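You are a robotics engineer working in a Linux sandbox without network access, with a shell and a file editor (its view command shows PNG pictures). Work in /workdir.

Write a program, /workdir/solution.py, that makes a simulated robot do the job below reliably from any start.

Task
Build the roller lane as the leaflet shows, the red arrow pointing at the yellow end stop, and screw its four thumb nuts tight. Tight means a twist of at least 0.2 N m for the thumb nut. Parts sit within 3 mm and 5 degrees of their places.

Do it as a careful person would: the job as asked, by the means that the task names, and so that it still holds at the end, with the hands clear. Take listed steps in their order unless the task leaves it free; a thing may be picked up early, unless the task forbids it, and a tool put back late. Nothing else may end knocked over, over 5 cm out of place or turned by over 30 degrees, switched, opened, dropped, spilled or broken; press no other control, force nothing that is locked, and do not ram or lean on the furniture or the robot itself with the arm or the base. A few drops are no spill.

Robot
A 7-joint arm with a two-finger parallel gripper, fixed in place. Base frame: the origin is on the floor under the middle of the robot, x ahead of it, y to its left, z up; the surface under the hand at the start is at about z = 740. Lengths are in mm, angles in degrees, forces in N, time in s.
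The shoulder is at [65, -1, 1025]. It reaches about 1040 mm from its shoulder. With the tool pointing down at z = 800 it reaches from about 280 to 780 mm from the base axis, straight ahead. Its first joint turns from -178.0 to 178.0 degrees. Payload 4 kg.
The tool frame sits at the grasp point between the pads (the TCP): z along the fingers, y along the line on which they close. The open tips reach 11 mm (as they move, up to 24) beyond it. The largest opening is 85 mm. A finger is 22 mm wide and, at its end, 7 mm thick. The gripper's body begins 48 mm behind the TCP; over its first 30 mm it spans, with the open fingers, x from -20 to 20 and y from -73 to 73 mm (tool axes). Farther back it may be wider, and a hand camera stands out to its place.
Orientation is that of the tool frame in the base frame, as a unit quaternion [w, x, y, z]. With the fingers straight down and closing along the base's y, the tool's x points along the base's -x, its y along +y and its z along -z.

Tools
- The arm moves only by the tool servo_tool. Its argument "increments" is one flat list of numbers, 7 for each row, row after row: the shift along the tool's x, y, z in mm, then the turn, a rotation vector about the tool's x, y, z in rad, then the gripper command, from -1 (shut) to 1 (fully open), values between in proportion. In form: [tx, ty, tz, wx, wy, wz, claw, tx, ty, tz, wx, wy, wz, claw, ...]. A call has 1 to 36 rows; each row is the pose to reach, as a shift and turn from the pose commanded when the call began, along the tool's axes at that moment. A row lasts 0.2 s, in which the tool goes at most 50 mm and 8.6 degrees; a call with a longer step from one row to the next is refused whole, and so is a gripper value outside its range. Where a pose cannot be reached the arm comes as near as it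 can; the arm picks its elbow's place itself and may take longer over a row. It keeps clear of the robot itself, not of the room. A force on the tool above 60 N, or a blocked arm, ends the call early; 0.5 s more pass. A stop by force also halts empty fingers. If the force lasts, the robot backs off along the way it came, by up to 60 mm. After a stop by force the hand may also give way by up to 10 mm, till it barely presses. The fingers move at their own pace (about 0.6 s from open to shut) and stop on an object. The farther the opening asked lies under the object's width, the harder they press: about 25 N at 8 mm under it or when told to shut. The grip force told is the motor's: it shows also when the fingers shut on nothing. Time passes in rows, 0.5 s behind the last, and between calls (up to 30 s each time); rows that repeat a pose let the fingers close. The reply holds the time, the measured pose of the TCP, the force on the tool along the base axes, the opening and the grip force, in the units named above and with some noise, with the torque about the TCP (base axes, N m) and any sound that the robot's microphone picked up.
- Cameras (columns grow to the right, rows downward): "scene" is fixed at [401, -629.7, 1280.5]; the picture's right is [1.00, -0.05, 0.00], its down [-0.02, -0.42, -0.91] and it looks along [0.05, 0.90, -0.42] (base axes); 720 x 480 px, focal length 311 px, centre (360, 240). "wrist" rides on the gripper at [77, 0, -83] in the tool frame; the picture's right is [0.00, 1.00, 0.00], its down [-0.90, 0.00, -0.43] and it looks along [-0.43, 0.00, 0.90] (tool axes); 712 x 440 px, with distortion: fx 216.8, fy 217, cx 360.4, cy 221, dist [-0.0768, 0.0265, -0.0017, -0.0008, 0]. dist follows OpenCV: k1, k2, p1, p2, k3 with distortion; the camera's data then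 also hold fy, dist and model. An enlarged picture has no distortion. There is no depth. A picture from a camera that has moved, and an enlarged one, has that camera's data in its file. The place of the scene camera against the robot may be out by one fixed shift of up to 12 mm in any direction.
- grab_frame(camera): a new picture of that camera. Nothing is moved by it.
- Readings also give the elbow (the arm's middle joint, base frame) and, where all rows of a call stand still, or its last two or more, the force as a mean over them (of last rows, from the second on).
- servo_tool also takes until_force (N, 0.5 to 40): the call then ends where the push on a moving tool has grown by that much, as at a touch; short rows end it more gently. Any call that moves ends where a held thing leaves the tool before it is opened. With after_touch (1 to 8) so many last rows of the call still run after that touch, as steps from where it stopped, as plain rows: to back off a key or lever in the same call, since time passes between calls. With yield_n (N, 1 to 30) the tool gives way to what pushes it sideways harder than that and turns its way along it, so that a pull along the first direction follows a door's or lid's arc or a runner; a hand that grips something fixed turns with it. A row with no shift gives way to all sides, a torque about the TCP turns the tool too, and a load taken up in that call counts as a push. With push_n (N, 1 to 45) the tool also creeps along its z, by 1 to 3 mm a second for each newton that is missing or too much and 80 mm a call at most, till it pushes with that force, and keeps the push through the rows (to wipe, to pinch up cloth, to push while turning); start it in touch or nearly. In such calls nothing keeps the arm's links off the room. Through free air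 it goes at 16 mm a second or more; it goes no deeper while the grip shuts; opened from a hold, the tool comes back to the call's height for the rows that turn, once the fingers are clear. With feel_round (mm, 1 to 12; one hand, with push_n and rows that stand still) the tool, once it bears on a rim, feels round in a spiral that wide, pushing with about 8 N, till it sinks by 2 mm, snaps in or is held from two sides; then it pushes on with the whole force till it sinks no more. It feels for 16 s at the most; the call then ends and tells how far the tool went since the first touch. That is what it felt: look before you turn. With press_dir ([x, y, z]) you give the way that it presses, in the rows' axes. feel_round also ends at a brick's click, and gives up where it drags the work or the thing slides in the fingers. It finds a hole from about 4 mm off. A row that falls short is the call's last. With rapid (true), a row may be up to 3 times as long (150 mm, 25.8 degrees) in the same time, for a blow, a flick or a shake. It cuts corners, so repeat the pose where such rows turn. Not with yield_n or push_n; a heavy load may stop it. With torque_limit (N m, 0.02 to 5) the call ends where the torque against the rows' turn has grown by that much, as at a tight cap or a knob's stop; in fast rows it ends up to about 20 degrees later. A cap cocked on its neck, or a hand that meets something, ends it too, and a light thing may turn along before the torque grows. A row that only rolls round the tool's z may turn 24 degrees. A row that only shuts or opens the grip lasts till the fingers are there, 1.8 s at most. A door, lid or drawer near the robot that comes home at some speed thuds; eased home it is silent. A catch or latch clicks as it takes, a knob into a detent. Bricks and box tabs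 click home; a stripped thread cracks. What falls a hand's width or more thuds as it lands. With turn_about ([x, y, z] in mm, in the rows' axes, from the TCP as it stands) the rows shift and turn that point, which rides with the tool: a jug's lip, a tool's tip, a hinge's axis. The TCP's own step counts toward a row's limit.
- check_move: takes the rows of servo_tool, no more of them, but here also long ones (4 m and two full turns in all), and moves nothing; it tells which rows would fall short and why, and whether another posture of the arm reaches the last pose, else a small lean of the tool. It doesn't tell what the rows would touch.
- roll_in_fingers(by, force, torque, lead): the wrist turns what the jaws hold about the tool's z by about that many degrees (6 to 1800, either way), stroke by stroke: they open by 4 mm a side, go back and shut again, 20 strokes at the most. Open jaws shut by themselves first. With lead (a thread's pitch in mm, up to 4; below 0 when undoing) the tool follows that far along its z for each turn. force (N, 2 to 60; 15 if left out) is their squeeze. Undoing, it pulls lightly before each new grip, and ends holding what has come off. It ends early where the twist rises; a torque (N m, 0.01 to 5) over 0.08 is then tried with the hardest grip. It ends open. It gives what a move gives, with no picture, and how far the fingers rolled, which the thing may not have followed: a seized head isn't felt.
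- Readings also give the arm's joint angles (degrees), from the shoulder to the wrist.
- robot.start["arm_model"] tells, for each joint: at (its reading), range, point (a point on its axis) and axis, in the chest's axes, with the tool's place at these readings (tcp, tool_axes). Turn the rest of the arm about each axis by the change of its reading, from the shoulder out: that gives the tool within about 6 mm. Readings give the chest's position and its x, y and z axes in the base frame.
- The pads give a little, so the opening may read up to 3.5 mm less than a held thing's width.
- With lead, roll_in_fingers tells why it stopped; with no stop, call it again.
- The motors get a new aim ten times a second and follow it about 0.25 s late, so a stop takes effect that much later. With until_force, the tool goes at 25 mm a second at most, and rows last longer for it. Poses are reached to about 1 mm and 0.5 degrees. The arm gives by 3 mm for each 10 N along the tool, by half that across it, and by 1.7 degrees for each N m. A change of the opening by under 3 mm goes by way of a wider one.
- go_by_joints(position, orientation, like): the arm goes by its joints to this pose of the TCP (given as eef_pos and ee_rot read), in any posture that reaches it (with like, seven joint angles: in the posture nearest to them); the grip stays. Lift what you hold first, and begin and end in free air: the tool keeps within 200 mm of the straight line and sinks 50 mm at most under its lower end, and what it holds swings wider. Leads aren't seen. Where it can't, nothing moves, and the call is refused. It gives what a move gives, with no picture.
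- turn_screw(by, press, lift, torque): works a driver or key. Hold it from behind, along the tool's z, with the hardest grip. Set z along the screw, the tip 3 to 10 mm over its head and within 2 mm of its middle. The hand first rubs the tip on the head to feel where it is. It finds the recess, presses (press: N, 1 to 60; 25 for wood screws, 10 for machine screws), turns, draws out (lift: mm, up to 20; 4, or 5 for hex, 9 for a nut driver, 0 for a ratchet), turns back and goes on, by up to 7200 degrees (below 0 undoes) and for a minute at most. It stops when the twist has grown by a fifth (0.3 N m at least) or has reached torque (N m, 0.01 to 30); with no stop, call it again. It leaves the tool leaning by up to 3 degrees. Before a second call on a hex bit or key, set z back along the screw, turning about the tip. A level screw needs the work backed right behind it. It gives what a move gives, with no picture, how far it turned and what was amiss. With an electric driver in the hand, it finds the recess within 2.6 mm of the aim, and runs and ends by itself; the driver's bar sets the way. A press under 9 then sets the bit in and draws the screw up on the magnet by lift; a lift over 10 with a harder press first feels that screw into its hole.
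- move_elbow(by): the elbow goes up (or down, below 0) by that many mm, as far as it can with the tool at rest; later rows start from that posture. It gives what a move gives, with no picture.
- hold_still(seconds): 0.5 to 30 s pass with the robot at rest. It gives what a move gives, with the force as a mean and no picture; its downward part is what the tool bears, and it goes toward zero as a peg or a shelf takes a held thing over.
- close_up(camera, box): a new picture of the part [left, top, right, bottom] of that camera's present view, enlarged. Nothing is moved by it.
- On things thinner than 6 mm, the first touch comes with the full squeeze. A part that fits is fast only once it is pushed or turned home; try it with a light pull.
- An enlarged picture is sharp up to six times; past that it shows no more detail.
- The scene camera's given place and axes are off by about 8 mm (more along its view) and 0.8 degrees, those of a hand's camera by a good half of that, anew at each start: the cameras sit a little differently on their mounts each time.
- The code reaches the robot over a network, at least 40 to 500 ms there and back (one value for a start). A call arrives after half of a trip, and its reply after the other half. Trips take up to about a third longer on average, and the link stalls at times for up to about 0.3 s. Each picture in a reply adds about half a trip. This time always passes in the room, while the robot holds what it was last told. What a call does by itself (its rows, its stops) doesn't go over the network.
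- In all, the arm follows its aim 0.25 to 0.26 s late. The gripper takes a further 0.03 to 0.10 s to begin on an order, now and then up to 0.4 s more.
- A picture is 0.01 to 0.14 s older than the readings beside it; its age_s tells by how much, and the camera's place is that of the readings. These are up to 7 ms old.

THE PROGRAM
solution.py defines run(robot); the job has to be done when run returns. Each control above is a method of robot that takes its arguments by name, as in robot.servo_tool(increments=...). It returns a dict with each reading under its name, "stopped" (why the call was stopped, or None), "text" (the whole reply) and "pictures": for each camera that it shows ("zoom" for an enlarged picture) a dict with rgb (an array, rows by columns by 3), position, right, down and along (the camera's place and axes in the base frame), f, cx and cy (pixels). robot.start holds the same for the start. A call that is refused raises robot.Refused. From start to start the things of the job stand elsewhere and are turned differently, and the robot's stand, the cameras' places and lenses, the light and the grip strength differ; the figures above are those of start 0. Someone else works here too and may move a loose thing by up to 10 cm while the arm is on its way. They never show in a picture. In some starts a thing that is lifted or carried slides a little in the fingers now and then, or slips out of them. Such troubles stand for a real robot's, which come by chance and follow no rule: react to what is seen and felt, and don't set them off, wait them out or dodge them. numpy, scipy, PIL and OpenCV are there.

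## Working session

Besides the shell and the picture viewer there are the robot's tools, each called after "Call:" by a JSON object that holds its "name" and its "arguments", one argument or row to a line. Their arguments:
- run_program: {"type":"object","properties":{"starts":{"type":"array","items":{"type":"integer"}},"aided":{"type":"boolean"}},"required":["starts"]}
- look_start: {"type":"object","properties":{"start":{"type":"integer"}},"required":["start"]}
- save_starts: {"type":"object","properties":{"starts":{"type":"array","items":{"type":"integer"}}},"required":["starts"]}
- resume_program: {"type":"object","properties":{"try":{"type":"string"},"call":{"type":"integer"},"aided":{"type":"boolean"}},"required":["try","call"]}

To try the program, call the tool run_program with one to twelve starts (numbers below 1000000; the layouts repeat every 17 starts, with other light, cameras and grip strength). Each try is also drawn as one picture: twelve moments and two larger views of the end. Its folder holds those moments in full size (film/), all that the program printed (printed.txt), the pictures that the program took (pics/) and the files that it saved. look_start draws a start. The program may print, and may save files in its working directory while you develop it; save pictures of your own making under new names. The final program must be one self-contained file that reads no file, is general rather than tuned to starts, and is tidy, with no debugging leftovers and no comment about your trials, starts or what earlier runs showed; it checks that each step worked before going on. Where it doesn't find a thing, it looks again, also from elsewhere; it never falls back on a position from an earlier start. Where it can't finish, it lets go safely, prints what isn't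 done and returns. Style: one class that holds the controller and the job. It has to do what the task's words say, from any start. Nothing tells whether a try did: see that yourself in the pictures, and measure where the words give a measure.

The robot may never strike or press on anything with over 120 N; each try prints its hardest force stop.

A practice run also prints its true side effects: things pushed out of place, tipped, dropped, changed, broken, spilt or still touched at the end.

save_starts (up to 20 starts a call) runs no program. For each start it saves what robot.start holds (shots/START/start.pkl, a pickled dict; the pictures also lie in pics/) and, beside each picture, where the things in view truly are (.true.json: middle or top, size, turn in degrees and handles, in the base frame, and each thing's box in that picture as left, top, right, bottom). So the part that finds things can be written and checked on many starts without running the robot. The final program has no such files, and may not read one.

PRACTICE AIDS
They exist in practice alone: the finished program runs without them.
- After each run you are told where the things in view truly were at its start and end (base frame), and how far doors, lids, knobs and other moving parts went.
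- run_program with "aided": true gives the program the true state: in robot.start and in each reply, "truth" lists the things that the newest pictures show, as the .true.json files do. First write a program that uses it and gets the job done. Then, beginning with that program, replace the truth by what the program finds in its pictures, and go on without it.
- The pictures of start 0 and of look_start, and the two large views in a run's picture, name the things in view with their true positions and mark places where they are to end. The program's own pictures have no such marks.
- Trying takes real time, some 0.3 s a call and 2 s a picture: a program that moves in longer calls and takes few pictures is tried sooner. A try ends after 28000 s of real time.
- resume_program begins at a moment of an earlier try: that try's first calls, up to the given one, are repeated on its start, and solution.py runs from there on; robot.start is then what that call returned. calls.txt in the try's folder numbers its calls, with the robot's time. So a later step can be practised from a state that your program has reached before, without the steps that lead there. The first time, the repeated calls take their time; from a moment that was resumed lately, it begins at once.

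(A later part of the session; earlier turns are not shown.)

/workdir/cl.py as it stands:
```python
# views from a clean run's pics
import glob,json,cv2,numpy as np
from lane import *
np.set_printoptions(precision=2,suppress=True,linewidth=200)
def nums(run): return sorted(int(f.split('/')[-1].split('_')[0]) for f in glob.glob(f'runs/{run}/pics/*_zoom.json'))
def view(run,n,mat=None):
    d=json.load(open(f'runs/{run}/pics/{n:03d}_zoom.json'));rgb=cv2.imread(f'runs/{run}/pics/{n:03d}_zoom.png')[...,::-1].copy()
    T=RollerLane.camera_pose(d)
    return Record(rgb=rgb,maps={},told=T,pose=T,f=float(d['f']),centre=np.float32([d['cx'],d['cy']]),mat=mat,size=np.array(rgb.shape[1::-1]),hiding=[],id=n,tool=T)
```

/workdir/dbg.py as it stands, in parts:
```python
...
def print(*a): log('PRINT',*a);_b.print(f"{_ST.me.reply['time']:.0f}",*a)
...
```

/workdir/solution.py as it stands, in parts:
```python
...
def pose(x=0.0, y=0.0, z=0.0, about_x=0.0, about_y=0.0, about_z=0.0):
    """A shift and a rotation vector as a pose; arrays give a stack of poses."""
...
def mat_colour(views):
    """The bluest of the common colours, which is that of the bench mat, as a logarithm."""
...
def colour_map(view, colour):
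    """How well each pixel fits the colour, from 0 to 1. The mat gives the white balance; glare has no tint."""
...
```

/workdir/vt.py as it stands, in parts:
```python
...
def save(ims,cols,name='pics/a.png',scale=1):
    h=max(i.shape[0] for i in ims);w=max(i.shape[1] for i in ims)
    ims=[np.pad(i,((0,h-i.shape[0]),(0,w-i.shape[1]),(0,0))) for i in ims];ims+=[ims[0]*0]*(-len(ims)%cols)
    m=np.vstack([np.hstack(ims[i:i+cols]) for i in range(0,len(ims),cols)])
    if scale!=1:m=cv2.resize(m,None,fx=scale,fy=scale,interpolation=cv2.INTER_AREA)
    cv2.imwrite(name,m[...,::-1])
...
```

Call:
{"name": "run_program", "arguments": {
  "starts": [162,355,174,175,176,177,178,179,180,181,182,183]
}}

```text
start 162: the program ran to its end; ended at 1951 s after 981 calls; force stops 0; side effects: none; picture: runs/034_start162/film.png
truly, at the start (base frame, mm): lane frame middle [481.0, -151.0, 787.0], turned -88.0 degrees; steel roller middle [557.0, -496.0, 760.0], turned 4.0 degrees; steel roller middle [408.0, -506.0, 760.0], turned 4.0 degrees; brake roller middle [458.0, -503.0, 760.0], turned 4.0 degrees; steel roller middle [657.0, -489.0, 760.0], turned 4.0 degrees; steel roller middle [507.0, -499.0, 760.0], turned 4.0 degrees; brake roller middle [607.0, -492.0, 760.0], turned 4.0 degrees; end stop middle [531.0, 379.0, 775.0], turned -76.0 degrees; entry plate middle [323.0, -647.0, 759.0], turned 6.0 degrees; spacer middle [606.0, -109.0, 751.0], turned 150.0 degrees; spacer middle [342.0, 21.0, 751.0], turned 84.0 degrees; keeper strip middle [490.0, 125.0, 756.0], turned 3.0 degrees; guide rail middle [484.0, 225.0, 758.0], turned 3.0 degrees; spacer middle [395.0, 63.0, 751.0], turned 16.0 degrees; spacer middle [284.0, -163.0, 751.0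], turned -118.0 degrees; keeper strip middle [487.0, 173.0, 756.0], turned 3.0 degrees
truly, at the end (base frame, mm): lane frame middle [482.0, -151.0, 787.0], turned -88.0 degrees; steel roller middle [484.0, -174.0, 772.0], turned 92.0 degrees; steel roller middle [479.0, -36.0, 772.0], turned 92.0 degrees; brake roller middle [483.0, -128.0, 772.0], turned 92.0 degrees; steel roller middle [486.0, -220.0, 772.0], turned 92.0 degrees; steel roller middle [480.0, -82.0, 772.0], turned 92.0 degrees; brake roller middle [488.0, -266.0, 772.0], turned 92.0 degrees; end stop middle [488.0, -318.0, 780.0], turned -88.0 degrees; entry plate middle [477.0, 17.0, 764.0], turned 92.0 degrees; spacer middle [555.0, -5.0, 799.0], turned 86.0 degrees; keeper strip middle [560.0, -147.0, 784.0], turned -88.0 degrees; guide rail middle [560.0, -148.0, 816.0], turned -88.0 degrees; spacer middle [565.0, -291.0, 799.0], turned -177.0 degrees; keeper strip middle [404.0, -154.0, 784.0], turned -88.0 degrees; guide rail middle [404.0, -154.0, 816.0], turned -88.0 degrees; thumb nut middle [409.0, -297.0, 830.0], turned 88.0 degrees
the brake roller is not where it was seen
the steel roller slipped out of the fingers
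a thumb nut is tight: the twist rose to 0.25 N m
a thumb nut is tight: the twist rose to 0.25 N m
a thumb nut is tight: the twist rose to 0.25 N m
a thumb nut is tight: the twist rose to 0.25 N m
The lane is built and its four nuts are tight.

start 355: the program ran to its end; ended at 1598 s after 855 calls; force stops 0; side effects: none; picture: runs/034_start355/film.png
truly, at the start (base frame, mm): lane frame middle [457.0, 6.0, 787.0], turned -88.0 degrees; steel roller middle [550.0, -351.0, 760.0], turned 5.0 degrees; steel roller middle [400.0, -364.0, 760.0], turned 5.0 degrees; brake roller middle [450.0, -360.0, 760.0], turned 5.0 degrees; steel roller middle [649.0, -343.0, 760.0], turned 5.0 degrees; steel roller middle [500.0, -356.0, 760.0], turned 5.0 degrees; brake roller middle [600.0, -347.0, 760.0], turned 5.0 degrees; end stop middle [410.0, 535.0, 775.0], turned -112.0 degrees; entry plate middle [517.0, -533.0, 759.0], turned -54.0 degrees; spacer middle [639.0, 52.0, 751.0], turned -169.0 degrees; spacer middle [302.0, 289.0, 751.0], turned -9.0 degrees; keeper strip middle [488.0, 242.0, 756.0], turned -8.0 degrees; guide rail middle [502.0, 341.0, 758.0], turned -8.0 degrees; spacer middle [303.0, 192.0, 751.0], turned 19.0 degrees; spacer middle [325.0, 103.0, 751.0], turned -178.0 degrees; keeper strip middle [495.0, 290.0, 756.0], turned -8.0 degrees
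truly, at the end (base frame, mm): lane frame middle [458.0, 5.0, 787.0], turned -88.0 degrees; steel roller middle [462.0, -63.0, 772.0], turned 92.0 degrees; steel roller middle [455.0, 120.0, 772.0], turned 92.0 degrees; brake roller middle [458.0, 29.0, 772.0], turned 92.0 degrees; steel roller middle [458.0, 75.0, 772.0], turned 92.0 degrees; steel roller middle [460.0, -17.0, 772.0], turned 92.0 degrees; brake roller middle [462.0, -110.0, 772.0], turned 92.0 degrees; end stop middle [464.0, -162.0, 780.0], turned -88.0 degrees; entry plate middle [454.0, 173.0, 764.0], turned -88.0 degrees; spacer middle [384.0, -140.0, 799.0], turned 163.0 degrees; keeper strip middle [536.0, 8.0, 784.0], turned -88.0 degrees; guide rail middle [536.0, 7.0, 816.0], turned -88.0 degrees; spacer middle [540.0, -135.0, 799.0], turned -9.0 degrees; keeper strip middle [380.0, 3.0, 784.0], turned -88.0 degrees; guide rail middle [380.0, 4.0, 816.0], turned -88.0 degrees; thumb nut middle [384.0, -140.0, 830.0], turned 144.0 degrees
a thumb nut is tight: the twist rose to 0.40 N m
a thumb nut is tight: the twist rose to 0.40 N m
a thumb nut is tight: the twist rose to 0.40 N m
a thumb nut is tight: the twist rose to 0.40 N m
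The lane is built and its four nuts are tight.

start 174: the program ran to its end; ended at 1698 s after 877 calls; force stops 0; side effects: none; picture: runs/034_start174/film.png
truly, at the start (base frame, mm): lane frame middle [463.0, 15.0, 787.0], turned -89.0 degrees; steel roller middle [565.0, -336.0, 760.0], turned -17.0 degrees; steel roller middle [422.0, -291.0, 760.0], turned -17.0 degrees; brake roller middle [470.0, -306.0, 760.0], turned -17.0 degrees; steel roller middle [661.0, -365.0, 760.0], turned -17.0 degrees; steel roller middle [518.0, -321.0, 760.0], turned -17.0 degrees; brake roller middle [613.0, -350.0, 760.0], turned -17.0 degrees; end stop middle [401.0, 476.0, 775.0], turned 75.0 degrees; entry plate middle [442.0, -503.0, 759.0], turned 88.0 degrees; spacer middle [589.0, -21.0, 751.0], turned 49.0 degrees; spacer middle [346.0, -136.0, 751.0], turned 16.0 degrees; keeper strip middle [481.0, 239.0, 756.0], turned 2.0 degrees; guide rail middle [478.0, 339.0, 758.0], turned 2.0 degrees; spacer middle [319.0, 152.0, 751.0], turned -139.0 degrees; spacer middle [306.0, 97.0, 751.0], turned -49.0 degrees; keeper strip middle [480.0, 287.0, 756.0], turned 2.0 degrees
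truly, at the end (base frame, mm): lane frame middle [463.0, 15.0, 787.0], turned -89.0 degrees; steel roller middle [466.0, -8.0, 772.0], turned 91.0 degrees; steel roller middle [464.0, 131.0, 772.0], turned 91.0 degrees; brake roller middle [464.0, -99.0, 772.0], turned 91.0 degrees; steel roller middle [465.0, -54.0, 772.0], turned 91.0 degrees; steel roller middle [464.0, 84.0, 772.0], turned 91.0 degrees; brake roller middle [464.0, 38.0, 772.0], turned 91.0 degrees; end stop middle [467.0, -153.0, 780.0], turned 91.0 degrees; entry plate middle [463.0, 183.0, 764.0], turned 91.0 degrees; keeper strip middle [542.0, 16.0, 784.0], turned 91.0 degrees; guide rail middle [542.0, 16.0, 816.0], turned 91.0 degrees; keeper strip middle [386.0, 14.0, 784.0], turned 91.0 degrees; guide rail middle [386.0, 14.0, 816.0], turned 91.0 degrees; thumb nut middle [384.0, 157.0, 830.0], turned -47.0 degrees; thumb nut middle [387.0, -129.0, 830.0], turned -142.0 degrees; thumb nut middle [540.0, 159.0, 830.0], turned 48.0 degrees
the brake roller slipped out of the fingers
the spacer is not where it was seen
a thumb nut is tight: the twist rose to 0.40 N m
a thumb nut is tight: the twist rose to 0.40 N m
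a thumb nut is tight: the twist rose to 0.40 N m
a thumb nut is tight: the twist rose to 0.40 N m
The lane is built and its four nuts are tight.

start 175: the program ran to its end; ended at 1827 s after 866 calls; force stops 0; side effects: none; picture: runs/034_start175/film.png
truly, at the start (base frame, mm): lane frame middle [464.0, 252.0, 787.0], turned -45.0 degrees; steel roller middle [711.0, 66.0, 760.0], turned 57.0 degrees; steel roller middle [595.0, -130.0, 754.0], turned -134.0 degrees; brake roller middle [658.0, -19.0, 760.0], turned 57.0 degrees; steel roller middle [765.0, 150.0, 760.0], turned 57.0 degrees; steel roller middle [684.0, 24.0, 760.0], turned 57.0 degrees; brake roller middle [738.0, 108.0, 760.0], turned 57.0 degrees; end stop middle [159.0, 615.0, 775.0], turned -37.0 degrees; entry plate middle [894.0, -58.0, 759.0], turned -49.0 degrees; spacer middle [6.0, 512.0, 751.0], turned 104.0 degrees; spacer middle [514.0, 451.0, 751.0], turned 35.0 degrees; keeper strip middle [301.0, 444.0, 756.0], turned 45.0 degrees; guide rail middle [207.0, 485.0, 758.0], turned 44.0 degrees; spacer middle [549.0, 341.0, 751.0], turned -49.0 degrees; spacer middle [664.0, 258.0, 751.0], turned -157.0 degrees; keeper strip middle [267.0, 478.0, 756.0], turned 45.0 degrees
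truly, at the end (base frame, mm): lane frame middle [464.0, 252.0, 787.0], turned -45.0 degrees; steel roller middle [481.0, 235.0, 772.0], turned 135.0 degrees; steel roller middle [383.0, 333.0, 772.0], turned -45.0 degrees; brake roller middle [448.0, 269.0, 772.0], turned 135.0 degrees; steel roller middle [513.0, 204.0, 772.0], turned 135.0 degrees; steel roller middle [415.0, 300.0, 772.0], turned 135.0 degrees; brake roller middle [545.0, 171.0, 772.0], turned 135.0 degrees; end stop middle [583.0, 133.0, 780.0], turned -45.0 degrees; entry plate middle [344.0, 370.0, 764.0], turned 135.0 degrees; spacer middle [418.0, 408.0, 799.0], turned 60.0 degrees; spacer middle [307.0, 297.0, 799.0], turned 50.0 degrees; keeper strip middle [520.0, 307.0, 784.0], turned -45.0 degrees; guide rail middle [519.0, 306.0, 816.0], turned -45.0 degrees; spacer middle [620.0, 206.0, 799.0], turned -4.0 degrees; spacer middle [510.0, 95.0, 799.0], turned -174.0 degrees; keeper strip middle [409.0, 197.0, 784.0], turned -45.0 degrees
a thumb nut is tight: the twist rose to 0.40 N m
a thumb nut is tight: the twist rose to 0.25 N m
a thumb nut is tight: the twist rose to 0.25 N m
a thumb nut is tight: the twist rose to 0.25 N m
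The lane is built and its four nuts are tight.

start 176: the program ran to its end; ended at 1854 s after 981 calls; force stops 0; side effects: none; picture: runs/034_start176/film.png
truly, at the start (base frame, mm): lane frame middle [477.0, 367.0, 787.0], turned -44.0 degrees; steel roller middle [705.0, 189.0, 760.0], turned 45.0 degrees; steel roller middle [598.0, 82.0, 760.0], turned 45.0 degrees; brake roller middle [634.0, 118.0, 760.0], turned 45.0 degrees; steel roller middle [775.0, 259.0, 760.0], turned 45.0 degrees; steel roller middle [669.0, 153.0, 760.0], turned 45.0 degrees; brake roller middle [740.0, 224.0, 760.0], turned 45.0 degrees; end stop middle [-1.0, 696.0, 775.0], turned -152.0 degrees; entry plate middle [868.0, 67.0, 759.0], turned -156.0 degrees; spacer middle [327.0, 274.0, 751.0], turned -121.0 degrees; spacer middle [374.0, 296.0, 751.0], turned 138.0 degrees; keeper strip middle [273.0, 583.0, 756.0], turned 44.0 degrees; guide rail middle [548.0, 498.0, 746.0], turned -46.0 degrees; spacer middle [240.0, 422.0, 751.0], turned 150.0 degrees; spacer middle [416.0, 664.0, 751.0], turned 107.0 degrees; keeper strip middle [240.0, 618.0, 756.0], turned 44.0 degrees
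truly, at the end (base frame, mm): lane frame middle [478.0, 368.0, 787.0], turned -44.0 degrees; steel roller middle [495.0, 353.0, 772.0], turned 136.0 degrees; steel roller middle [396.0, 450.0, 772.0], turned 136.0 degrees; brake roller middle [462.0, 385.0, 772.0], turned 136.0 degrees; steel roller middle [525.0, 317.0, 772.0], turned 135.0 degrees; steel roller middle [430.0, 417.0, 772.0], turned 136.0 degrees; brake roller middle [560.0, 288.0, 772.0], turned 136.0 degrees; end stop middle [598.0, 251.0, 780.0], turned 136.0 degrees; entry plate middle [359.0, 487.0, 764.0], turned -45.0 degrees; spacer middle [430.0, 523.0, 799.0], turned -106.0 degrees; spacer middle [634.0, 323.0, 799.0], turned 154.0 degrees; keeper strip middle [533.0, 423.0, 784.0], turned -44.0 degrees; guide rail middle [532.0, 423.0, 816.0], turned -45.0 degrees; spacer middle [525.0, 211.0, 799.0], turned 63.0 degrees; keeper strip middle [423.0, 312.0, 784.0], turned -44.0 degrees; guide rail middle [423.0, 312.0, 816.0], turned -45.0 degrees
a thumb nut is tight: the twist rose to 0.25 N m
a thumb nut is tight: the twist rose to 0.25 N m
a thumb nut is tight: the twist rose to 0.25 N m
a thumb nut is tight: the twist rose to 0.25 N m
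The lane is built and its four nuts are tight.

start 177: the program ran to its end; ended at 1916 s after 924 calls; force stops 0; side effects: none; picture: runs/034_start177/film.png
truly, at the start (base frame, mm): lane frame middle [391.0, 371.0, 787.0], turned -47.0 degrees; steel roller middle [625.0, 179.0, 760.0], turned 50.0 degrees; steel roller middle [529.0, 64.0, 760.0], turned 50.0 degrees; brake roller middle [561.0, 102.0, 760.0], turned 50.0 degrees; steel roller middle [689.0, 256.0, 760.0], turned 50.0 degrees; steel roller middle [593.0, 141.0, 760.0], turned 50.0 degrees; brake roller middle [657.0, 217.0, 760.0], turned 50.0 degrees; end stop middle [52.0, 741.0, 775.0], turned -67.0 degrees; entry plate middle [783.0, 65.0, 759.0], turned 59.0 degrees; spacer middle [164.0, 413.0, 751.0], turned -130.0 degrees; spacer middle [129.0, 437.0, 751.0], turned 132.0 degrees; keeper strip middle [213.0, 581.0, 756.0], turned 45.0 degrees; guide rail middle [142.0, 652.0, 758.0], turned 45.0 degrees; spacer middle [91.0, 453.0, 751.0], turned 47.0 degrees; spacer middle [343.0, 592.0, 751.0], turned 31.0 degrees; keeper strip middle [179.0, 615.0, 756.0], turned 45.0 degrees
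truly, at the end (base frame, mm): lane frame middle [386.0, 363.0, 787.0], turned -44.0 degrees; steel roller middle [437.0, 316.0, 772.0], turned 136.0 degrees; steel roller middle [304.0, 443.0, 772.0], turned 136.0 degrees; brake roller middle [370.0, 379.0, 772.0], turned 136.0 degrees; steel roller middle [336.0, 410.0, 772.0], turned 136.0 degrees; steel roller middle [403.0, 347.0, 772.0], turned 136.0 degrees; brake roller middle [468.0, 283.0, 772.0], turned 136.0 degrees; end stop middle [508.0, 249.0, 780.0], turned -44.0 degrees; entry plate middle [266.0, 479.0, 764.0], turned 136.0 degrees; spacer middle [338.0, 518.0, 799.0], turned -114.0 degrees; keeper strip middle [441.0, 419.0, 784.0], turned 136.0 degrees; guide rail middle [441.0, 419.0, 816.0], turned 136.0 degrees; spacer middle [544.0, 320.0, 799.0], turned -117.0 degrees; spacer middle [435.0, 207.0, 799.0], turned -13.0 degrees; keeper strip middle [333.0, 306.0, 784.0], turned 136.0 degrees; guide rail middle [332.0, 306.0, 816.0], turned 136.0 degrees
the spacer is not where it was seen
a thumb nut is tight: the twist rose to 0.40 N m
a thumb nut is tight: the twist rose to 0.40 N m
a thumb nut is tight: the twist rose to 0.40 N m
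a thumb nut is tight: the twist rose to 0.40 N m
The lane is built and its four nuts are tight.

start 178: the program ran to its end; ended at 1774 s after 863 calls; force stops 0; side effects: none; picture: runs/034_start178/film.png
truly, at the start (base frame, mm): lane frame middle [358.0, 332.0, 787.0], turned -45.0 degrees; steel roller middle [658.0, 78.0, 760.0], turned 46.0 degrees; steel roller middle [553.0, -29.0, 760.0], turned 46.0 degrees; brake roller middle [588.0, 6.0, 760.0], turned 46.0 degrees; steel roller middle [849.0, 225.0, 754.0], turned 56.0 degrees; steel roller middle [623.0, 42.0, 760.0], turned 46.0 degrees; brake roller middle [693.0, 113.0, 760.0], turned 46.0 degrees; end stop middle [0.0, 590.0, 775.0], turned -48.0 degrees; entry plate middle [733.0, -25.0, 759.0], turned 141.0 degrees; spacer middle [527.0, 441.0, 751.0], turned -36.0 degrees; spacer middle [140.0, 388.0, 751.0], turned -135.0 degrees; keeper strip middle [204.0, 507.0, 756.0], turned 46.0 degrees; guide rail middle [188.0, 646.0, 758.0], turned 37.0 degrees; spacer middle [528.0, 352.0, 751.0], turned 70.0 degrees; spacer middle [32.0, 476.0, 751.0], turned 55.0 degrees; keeper strip middle [169.0, 541.0, 756.0], turned 46.0 degrees
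truly, at the end (base frame, mm): lane frame middle [358.0, 332.0, 787.0], turned -45.0 degrees; steel roller middle [375.0, 317.0, 772.0], turned 135.0 degrees; steel roller middle [276.0, 414.0, 772.0], turned 135.0 degrees; brake roller middle [342.0, 350.0, 772.0], turned 135.0 degrees; steel roller middle [408.0, 284.0, 772.0], turned -45.0 degrees; steel roller middle [310.0, 381.0, 772.0], turned 135.0 degrees; brake roller middle [438.0, 250.0, 772.0], turned 134.0 degrees; end stop middle [476.0, 213.0, 780.0], turned -45.0 degrees; entry plate middle [240.0, 453.0, 764.0], turned 135.0 degrees; spacer middle [403.0, 176.0, 799.0], turned -55.0 degrees; keeper strip middle [413.0, 388.0, 784.0], turned 135.0 degrees; guide rail middle [413.0, 388.0, 816.0], turned 135.0 degrees; keeper strip middle [302.0, 278.0, 784.0], turned 135.0 degrees; guide rail middle [302.0, 277.0, 816.0], turned -45.0 degrees; thumb nut middle [312.0, 489.0, 830.0], turned -137.0 degrees; thumb nut middle [514.0, 286.0, 830.0], turned -52.0 degrees
the spacer is not where it was seen
a thumb nut is tight: the twist rose to 0.40 N m
a thumb nut is tight: the twist rose to 0.40 N m
a thumb nut is tight: the twist rose to 0.40 N m
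a thumb nut is tight: the twist rose to 0.40 N m
The lane is built and its four nuts are tight.

start 179: the program ran to its end; ended at 1541 s after 797 calls; force stops 0; side effects: none; picture: runs/034_start179/film.png
truly, at the start (base frame, mm): lane frame middle [481.0, -151.0, 787.0], turned -88.0 degrees; steel roller middle [557.0, -496.0, 760.0], turned 4.0 degrees; steel roller middle [408.0, -506.0, 760.0], turned 4.0 degrees; brake roller middle [458.0, -503.0, 760.0], turned 4.0 degrees; steel roller middle [657.0, -489.0, 760.0], turned 4.0 degrees; steel roller middle [507.0, -499.0, 760.0], turned 4.0 degrees; brake roller middle [607.0, -492.0, 760.0], turned 4.0 degrees; end stop middle [531.0, 379.0, 775.0], turned -76.0 degrees; entry plate middle [323.0, -647.0, 759.0], turned 6.0 degrees; spacer middle [606.0, -109.0, 751.0], turned 150.0 degrees; spacer middle [342.0, 21.0, 751.0], turned 84.0 degrees; keeper strip middle [490.0, 125.0, 756.0], turned 3.0 degrees; guide rail middle [484.0, 225.0, 758.0], turned 3.0 degrees; spacer middle [395.0, 63.0, 751.0], turned 16.0 degrees; spacer middle [284.0, -163.0, 751.0], turned -118.0 degrees; keeper strip middle [487.0, 173.0, 756.0], turned 3.0 degrees
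truly, at the end (base frame, mm): lane frame middle [481.0, -151.0, 787.0], turned -88.0 degrees; steel roller middle [485.0, -175.0, 772.0], turned 92.0 degrees; steel roller middle [478.0, -36.0, 772.0], turned 92.0 degrees; brake roller middle [482.0, -129.0, 772.0], turned 92.0 degrees; steel roller middle [484.0, -221.0, 772.0], turned 92.0 degrees; steel roller middle [479.0, -83.0, 772.0], turned 92.0 degrees; brake roller middle [487.0, -266.0, 772.0], turned 92.0 degrees; end stop middle [488.0, -319.0, 780.0], turned -88.0 degrees; entry plate middle [477.0, 16.0, 764.0], turned 92.0 degrees; spacer middle [409.0, -297.0, 799.0], turned 123.0 degrees; spacer middle [554.0, -5.0, 799.0], turned 86.0 degrees; keeper strip middle [560.0, -149.0, 784.0], turned -88.0 degrees; guide rail middle [560.0, -148.0, 816.0], turned -88.0 degrees; spacer middle [565.0, -292.0, 799.0], turned -175.0 degrees; keeper strip middle [404.0, -155.0, 784.0], turned -88.0 degrees; guide rail middle [403.0, -155.0, 816.0], turned -88.0 degrees
a thumb nut is tight: the twist rose to 0.40 N m
a thumb nut is tight: the twist rose to 0.40 N m
a thumb nut is tight: the twist rose to 0.40 N m
a thumb nut is tight: the twist rose to 0.40 N m
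The lane is built and its four nuts are tight.

start 180: the program ran to its end; ended at 1790 s after 733 calls; force stops 0; side effects: none; picture: runs/034_start180/film.png
truly, at the start (base frame, mm): lane frame middle [471.0, -53.0, 787.0], turned -89.0 degrees; steel roller middle [473.0, -358.0, 760.0], turned 13.0 degrees; steel roller middle [326.0, -392.0, 760.0], turned 13.0 degrees; brake roller middle [375.0, -381.0, 760.0], turned 13.0 degrees; steel roller middle [728.0, -341.0, 754.0], turned -143.0 degrees; steel roller middle [424.0, -369.0, 760.0], turned 13.0 degrees; brake roller middle [521.0, -347.0, 760.0], turned 13.0 degrees; end stop middle [568.0, 435.0, 775.0], turned 94.0 degrees; entry plate middle [406.0, -577.0, 759.0], turned 161.0 degrees; spacer middle [607.0, 168.0, 751.0], turned 111.0 degrees; spacer middle [349.0, 144.0, 751.0], turned 21.0 degrees; keeper strip middle [456.0, 221.0, 756.0], turned 2.0 degrees; guide rail middle [452.0, 321.0, 758.0], turned 2.0 degrees; spacer middle [273.0, 212.0, 751.0], turned -124.0 degrees; spacer middle [326.0, 93.0, 751.0], turned 119.0 degrees; keeper strip middle [454.0, 269.0, 756.0], turned 2.0 degrees
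truly, at the end (base frame, mm): lane frame middle [471.0, -53.0, 787.0], turned -89.0 degrees; steel roller middle [471.0, -76.0, 772.0], turned 91.0 degrees; steel roller middle [471.0, 62.0, 772.0], turned 91.0 degrees; brake roller middle [470.0, -30.0, 772.0], turned 91.0 degrees; steel roller middle [728.0, -341.0, 754.0], turned -143.0 degrees; steel roller middle [471.0, 16.0, 772.0], turned 91.0 degrees; brake roller middle [472.0, -168.0, 772.0], turned 91.0 degrees; end stop middle [474.0, -221.0, 780.0], turned 91.0 degrees; entry plate middle [470.0, 115.0, 764.0], turned -89.0 degrees; spacer middle [607.0, 168.0, 751.0], turned 111.0 degrees; spacer middle [349.0, 144.0, 751.0], turned 21.0 degrees; keeper strip middle [456.0, 221.0, 756.0], turned 2.0 degrees; guide rail middle [452.0, 321.0, 758.0], turned 2.0 degrees; spacer middle [273.0, 212.0, 751.0], turned -124.0 degrees; spacer middle [326.0, 93.0, 751.0], turned 119.0 degrees; keeper strip middle [454.0, 269.0, 756.0], turned 2.0 degrees
the steel roller is not where it was seen
the steel roller is not where it was seen
the steel roller is not where it was seen
the steel roller is not where it was seen
the steel roller is not where it was seen
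the steel roller is not where it was seen
the steel roller is not where it was seen
the steel roller is not where it was seen
the steel roller is not where it was seen
the steel roller is not where it was seen
the steel roller is not where it was seen
the steel roller is not where it was seen
the steel roller is not where it was seen
the steel roller is not where it was seen
the steel roller is not where it was seen
the steel roller is not where it was seen
the steel roller is not where it was seen
the steel roller is not where it was seen
the steel roller is not where it was seen
the steel roller is not where it was seen
the steel roller is not where it was seen
the steel roller is not where it was seen
the steel roller is not where it was seen
the steel roller is not where it was seen
the steel roller is not where it was seen
Not done: a steel roller could not be found or fitted, which leaves out: steel roller, keeper strip, keeper strip, spacer, spacer, spacer, spacer, guide rail, guide rail, thumb nut, thumb nut, thumb nut, thumb nut.

start 181: the program ran to its end; ended at 1574 s after 858 calls; force stops 0; side effects: none; picture: runs/034_start181/film.png
truly, at the start (base frame, mm): lane frame middle [358.0, 358.0, 787.0], turned -45.0 degrees; steel roller middle [627.0, 147.0, 760.0], turned 40.0 degrees; steel roller middle [512.0, 50.0, 760.0], turned 40.0 degrees; brake roller middle [551.0, 82.0, 760.0], turned 40.0 degrees; steel roller middle [704.0, 211.0, 760.0], turned 40.0 degrees; steel roller middle [589.0, 115.0, 760.0], turned 40.0 degrees; brake roller middle [665.0, 179.0, 760.0], turned 40.0 degrees; end stop middle [-14.0, 741.0, 775.0], turned -31.0 degrees; entry plate middle [762.0, 8.0, 759.0], turned 117.0 degrees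; spacer middle [216.0, 318.0, 751.0], turned 161.0 degrees; spacer middle [196.0, 352.0, 751.0], turned 167.0 degrees; keeper strip middle [187.0, 589.0, 756.0], turned 47.0 degrees; guide rail middle [114.0, 657.0, 758.0], turned 47.0 degrees; spacer middle [399.0, 497.0, 751.0], turned 69.0 degrees; spacer middle [101.0, 447.0, 751.0], turned -145.0 degrees; keeper strip middle [152.0, 621.0, 756.0], turned 47.0 degrees
truly, at the end (base frame, mm): lane frame middle [358.0, 358.0, 787.0], turned -45.0 degrees; steel roller middle [408.0, 310.0, 772.0], turned 135.0 degrees; steel roller middle [276.0, 439.0, 772.0], turned 135.0 degrees; brake roller middle [341.0, 374.0, 772.0], turned 135.0 degrees; steel roller middle [310.0, 407.0, 772.0], turned 135.0 degrees; steel roller middle [375.0, 342.0, 772.0], turned 135.0 degrees; brake roller middle [440.0, 276.0, 772.0], turned 135.0 degrees; end stop middle [479.0, 240.0, 780.0], turned -45.0 degrees; entry plate middle [241.0, 477.0, 764.0], turned 135.0 degrees; spacer middle [405.0, 201.0, 799.0], turned 152.0 degrees; keeper strip middle [414.0, 413.0, 784.0], turned 135.0 degrees; guide rail middle [413.0, 413.0, 816.0], turned 135.0 degrees; keeper strip middle [303.0, 302.0, 784.0], turned 135.0 degrees; guide rail middle [303.0, 302.0, 816.0], turned 135.0 degrees; thumb nut middle [405.0, 202.0, 830.0], turned -137.0 degrees; thumb nut middle [515.0, 312.0, 830.0], turned 86.0 degrees
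the guide rail slipped out of the fingers
a thumb nut is tight: the twist rose to 0.40 N m
a thumb nut is tight: the twist rose to 0.40 N m
a thumb nut is tight: the twist rose to 0.40 N m
a thumb nut is tight: the twist rose to 0.40 N m
The lane is built and its four nuts are tight.

start 182: the program ran to its end; ended at 1526 s after 847 calls; force stops 0; side effects: none; picture: runs/034_start182/film.png
truly, at the start (base frame, mm): lane frame middle [361.0, 382.0, 787.0], turned -46.0 degrees; steel roller middle [651.0, 183.0, 760.0], turned 50.0 degrees; steel roller middle [554.0, 69.0, 760.0], turned 50.0 degrees; brake roller middle [586.0, 107.0, 760.0], turned 50.0 degrees; steel roller middle [716.0, 259.0, 760.0], turned 50.0 degrees; steel roller middle [619.0, 145.0, 760.0], turned 50.0 degrees; brake roller middle [683.0, 221.0, 760.0], turned 50.0 degrees; end stop middle [-80.0, 693.0, 775.0], turned -69.0 degrees; entry plate middle [797.0, 34.0, 759.0], turned -84.0 degrees; spacer middle [-31.0, 499.0, 751.0], turned 2.0 degrees; spacer middle [159.0, 418.0, 751.0], turned -95.0 degrees; keeper strip middle [197.0, 548.0, 756.0], turned 42.0 degrees; guide rail middle [130.0, 623.0, 758.0], turned 42.0 degrees; spacer middle [202.0, 324.0, 751.0], turned 125.0 degrees; spacer middle [368.0, 213.0, 751.0], turned -48.0 degrees; keeper strip middle [165.0, 584.0, 756.0], turned 42.0 degrees
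truly, at the end (base frame, mm): lane frame middle [362.0, 383.0, 787.0], turned -46.0 degrees; steel roller middle [409.0, 332.0, 772.0], turned 134.0 degrees; steel roller middle [283.0, 467.0, 772.0], turned 134.0 degrees; brake roller middle [348.0, 401.0, 772.0], turned 134.0 degrees; steel roller middle [314.0, 433.0, 772.0], turned 134.0 degrees; steel roller middle [378.0, 367.0, 772.0], turned 134.0 degrees; brake roller middle [443.0, 300.0, 772.0], turned 134.0 degrees; end stop middle [479.0, 263.0, 780.0], turned -46.0 degrees; entry plate middle [247.0, 505.0, 764.0], turned -46.0 degrees; keeper strip middle [418.0, 437.0, 784.0], turned 134.0 degrees; guide rail middle [418.0, 437.0, 816.0], turned 134.0 degrees; spacer middle [405.0, 226.0, 799.0], turned -65.0 degrees; keeper strip middle [306.0, 329.0, 784.0], turned 134.0 degrees; guide rail middle [306.0, 328.0, 816.0], turned 134.0 degrees; thumb nut middle [319.0, 540.0, 830.0], turned 130.0 degrees; thumb nut middle [405.0, 226.0, 830.0], turned 47.0 degrees
a thumb nut is tight: the twist rose to 0.40 N m
a thumb nut is tight: the twist rose to 0.40 N m
a thumb nut is tight: the twist rose to 0.40 N m
a thumb nut is tight: the twist rose to 0.40 N m
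The lane is built and its four nuts are tight.

start 183: the program ran to its end; ended at 1799 s after 935 calls; force stops 0; side effects: none; picture: runs/034_start183/film.png
truly, at the start (base frame, mm): lane frame middle [357.0, 352.0, 787.0], turned -43.0 degrees; steel roller middle [579.0, 151.0, 760.0], turned 48.0 degrees; steel roller middle [479.0, 39.0, 760.0], turned 48.0 degrees; brake roller middle [512.0, 76.0, 760.0], turned 48.0 degrees; steel roller middle [646.0, 225.0, 760.0], turned 48.0 degrees; steel roller middle [546.0, 114.0, 760.0], turned 48.0 degrees; brake roller middle [612.0, 188.0, 760.0], turned 48.0 degrees; end stop middle [-50.0, 701.0, 775.0], turned -99.0 degrees; entry plate middle [731.0, 56.0, 759.0], turned 179.0 degrees; spacer middle [53.0, 426.0, 751.0], turned 108.0 degrees; spacer middle [160.0, 327.0, 751.0], turned 124.0 degrees; keeper strip middle [195.0, 560.0, 756.0], turned 38.0 degrees; guide rail middle [133.0, 639.0, 758.0], turned 38.0 degrees; spacer middle [381.0, 527.0, 751.0], turned -159.0 degrees; spacer middle [483.0, 401.0, 751.0], turned 150.0 degrees; keeper strip middle [165.0, 598.0, 756.0], turned 38.0 degrees
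truly, at the end (base frame, mm): lane frame middle [357.0, 352.0, 787.0], turned -43.0 degrees; steel roller middle [408.0, 307.0, 772.0], turned 137.0 degrees; steel roller middle [272.0, 430.0, 772.0], turned 138.0 degrees; brake roller middle [341.0, 368.0, 772.0], turned 138.0 degrees; steel roller middle [306.0, 398.0, 772.0], turned 137.0 degrees; steel roller middle [374.0, 337.0, 772.0], turned 137.0 degrees; brake roller middle [441.0, 274.0, 772.0], turned 137.0 degrees; end stop middle [480.0, 239.0, 780.0], turned 137.0 degrees; entry plate middle [234.0, 466.0, 764.0], turned 137.0 degrees; keeper strip middle [409.0, 409.0, 784.0], turned 138.0 degrees; guide rail middle [409.0, 410.0, 816.0], turned 137.0 degrees; spacer middle [410.0, 198.0, 799.0], turned 158.0 degrees; keeper strip middle [303.0, 295.0, 784.0], turned 137.0 degrees; guide rail middle [303.0, 294.0, 816.0], turned 137.0 degrees; thumb nut middle [515.0, 313.0, 830.0], turned 179.0 degrees; thumb nut middle [199.0, 391.0, 830.0], turned -82.0 degrees
the end stop slipped out of the fingers
the steel roller is not where it was seen
the steel roller slipped out of the fingers
a thumb nut is tight: the twist rose to 0.40 N m
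a thumb nut is tight: the twist rose to 0.40 N m
a thumb nut is tight: the twist rose to 0.40 N m
a thumb nut is tight: the twist rose to 0.40 N m
The lane is built and its four nuts are tight.
```

```bash
cd /workdir; cmp solution.py final_v8.py && echo same; python - <<'E'
from cl import *
import vt,pickle
run='034_start180';N=nums(run);print(len(N),N[40:70])
mat=mat_colour([view(run,n) for n in N[:18]]);print(np.exp(mat)-8)
ims=[]
for n in N[-12:-4]:
    v=view(run,n,mat);print(n,v.pose[:3,3],round(v.f))
    im=v.rgb.copy();cv2.putText(im,str(n),(5,40),0,1.3,(255,0,255),3)
    ims+=[im,np.dstack([colour_map(v,'steel')*255]*3).astype(np.uint8)]
vt.save(ims,4,scale=.42)
E
```

```text
same
231 [143, 150, 152, 163, 166, 168, 175, 177, 187, 189, 191, 198, 200, 212, 214, 216, 224, 226, 236, 238, 242, 246, 249, 252, 256, 259, 261, 265, 269, 272]
[ 80.22  92.19 103.64]
754 [ 665.2 -243.  1005.6] 207
757 [ 756.  -354.9 1005.3] 248
760 [ 610.8 -350.2 1006.1] 246
763 [ 665.4 -242.3 1006.4] 281
767 [ 762.6 -385.9  977.3] 384
771 [ 756.  -355.5 1006.5] 212
774 [ 609.9 -349.8 1005.2] 207
778 [ 665.2 -242.5 1005.7] 207
```

View /workdir/pics/a.png

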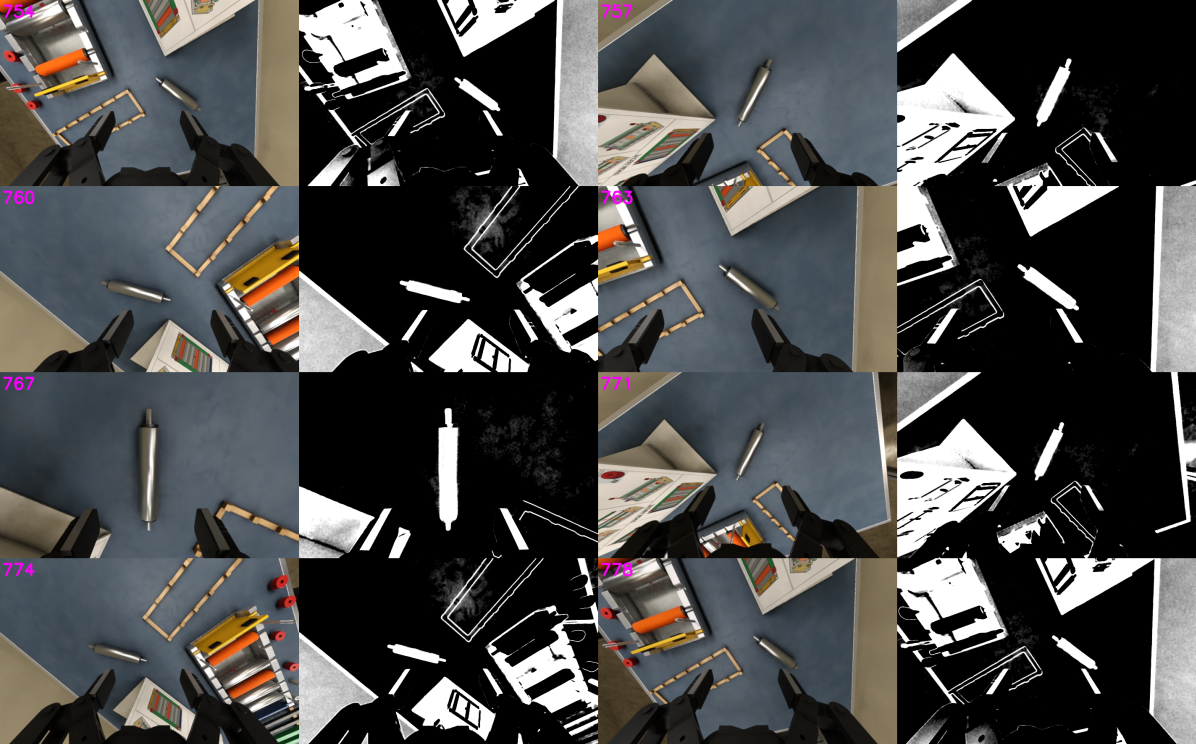

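```bash
cd /workdir; cmp solution.py final_v8.py && echo same; wc -l solution.py; cat cl.py; grep -n "def find_exactly" -A75 job.py
```

```text
same
1642 solution.py
# views from a clean run's pics
import glob,json,cv2,numpy as np
from lane import *
np.set_printoptions(precision=2,suppress=True,linewidth=200)
def nums(run): return sorted(int(f.split('/')[-1].split('_')[0]) for f in glob.glob(f'runs/{run}/pics/*_zoom.json'))
def view(run,n,mat=None):
    d=json.load(open(f'runs/{run}/pics/{n:03d}_zoom.json'));rgb=cv2.imread(f'runs/{run}/pics/{n:03d}_zoom.png')[...,::-1].copy()
    T=RollerLane.camera_pose(d)
    return Record(rgb=rgb,maps={},told=T,pose=T,f=float(d['f']),centre=np.float32([d['cx'],d['cy']]),mat=mat,size=np.array(rgb.shape[1::-1]),hiding=[],id=n,tool=T)
398:    def find_exactly(self, name, at, earlier=()):
399-        """The exact pose of the loose part that should lie about there, and the picture of it."""
400-        thing = PARTS[name]
401-        view = self.look_at(thing, at, 10 if earlier else 25)
402-        view.hiding += self.fixtures()
403-        found = locate([*earlier, view], thing, at, self.table, *((8, 4, 2) if earlier else (40, 9, 7)))
404-        contrast = fit_edges([view], thing, found.at, [1, 1, 0, 0, 0, 0])[1]
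405-        judged = not earlier or hidden(view.pose, thing, at, self.fixtures()) < 0.3
406-        if judged and (contrast < 0.48 or found.colour < 0.2 or overlaps(thing, found.at, self.fixtures())):
407-            raise RuntimeError(f'the {name} is not where it was seen')
408-        if judged and name == 'thumb nut' and colour_share(view, 'red', found.at, circle(6.2, 16)) < 0.6:
409-            raise RuntimeError(f'the {name} is not the right way up')
410-        return found.at, view
411-
412-    def pick(self, name):
413-        """Takes one part of this kind from the bench, looking at it twice on the way.
414-
415-        The easiest comes first, unless the growing lane would be in the way of another.
416-        """
417-        thing = PARTS[name]
418-        self.straighten_arm()
419-        plans = [self.plan_grasp(thing, at) for at in self.loose[name]]
420-        grown = [(assembly(self.placed + [(name, place) for place in dict(STEPS)[name]]), self.frame)]
421-        choice = int(np.argmin([plan.cost + norm(plan.tool[:2, 3]) / 50 - 2 * self.crowding(grown, plan.points)
422-                                for plan in plans]))
423-        at, plan = self.loose[name].pop(choice), plans[choice]
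424-        self.last_seen, self.opening = at[:2, 3], 70.0
425-        for _ in range(3):
426-            self.travel(pose(z=150 if thing.form == 'strip' else 110) @ plan.tool)
427-            at, far = self.find_exactly(name, at)
428-            looked, plan = plan, self.plan_grasp(thing, at, to_polar(self.aim)[3])
429-            if norm(unpose(inv(looked.tool) @ plan.tool)[3:]) < 12:
430-                break
431-        self.opening = plan.opening
432-        self.line(pose(*plan.back * 45) @ plan.tool)
433-        at, _ = self.find_exactly(name, at, [far])
434-        self.take(name, thing, at, plan, at)
435-
436-    def fetch(self, name, thing, at, plan, origin):
437-        """Goes to the part and takes it without a further look."""
438-        self.opening = plan.opening
439-        self.travel(pose(*plan.back * 45) @ at @ plan.approach)
440-        self.take(name, thing, at, plan, origin)
441-
442-    def take(self, name, thing, at, plan, origin):
443-        """Closes the fingers on the part at that pose and lifts it; origin is where it may be set down."""
444-        tool = at @ plan.approach
445-        self.settle(pose(*plan.back * 28) @ tool, 1.0)
446-        if self.line(tool, 5, until_force=6) or self.tool[2, 3] < tool[2, 3] + plan.short:
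447-            self.grip(0)
448-        if self.opening or abs(self.width - plan.width) > 2.5:
449-            self.failed_grasps.append(tool)
450-            self.grip(plan.opening)
451-            self.line(pose(*plan.back * 45) @ tool)
452-            raise RuntimeError(f'the fingers did not get the {name}')
453-        off = (inv(tool) @ self.tool)[:3, 3]
454-        self.held = Record(name=name, thing=thing, origin=origin, pitch=plan.pitch, width=plan.width,
455-                           at=pose(-off[0], 0, -off[2]) @ inv(plan.hold))
456-        self.line(pose(*plan.back * 45) @ self.aim, 12)
457-
458-    def check_hold(self):
459-        if self.held and abs(self.width - self.held.width) > 3.5:
460-            back = self.last_seen - self.tool[:2, 3]
461-            self.last_seen = self.tool[:2, 3] + back * 100 / max(norm(back), 200)
462-            name, self.held = self.held.name, None
463-            raise RuntimeError(f'the {name} slipped out of the fingers')
464-
465-    def measure_hold(self):
466-        """Looks how the upright part lies between the fingers and allows for it if it has slid."""
467-        held, long = self.held, bool(self.held.thing.radius)
468-        at, pads = self.tool @ held.at, self.tool @ pose(z=reach(self.width) - 6, about_y=-held.pitch)
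469-        view = self.look_at(held.thing, at, 12)
470-        view.hiding = view.hiding[:1]
471-        offsets = grid(span(7, 1), [0], span(7, 1), [0], span(4 * long, 1), [0])
472-        fits = []
473-        for guess in [at] + search_edges([view], held.thing, at, offsets, pads, 0.7):
```

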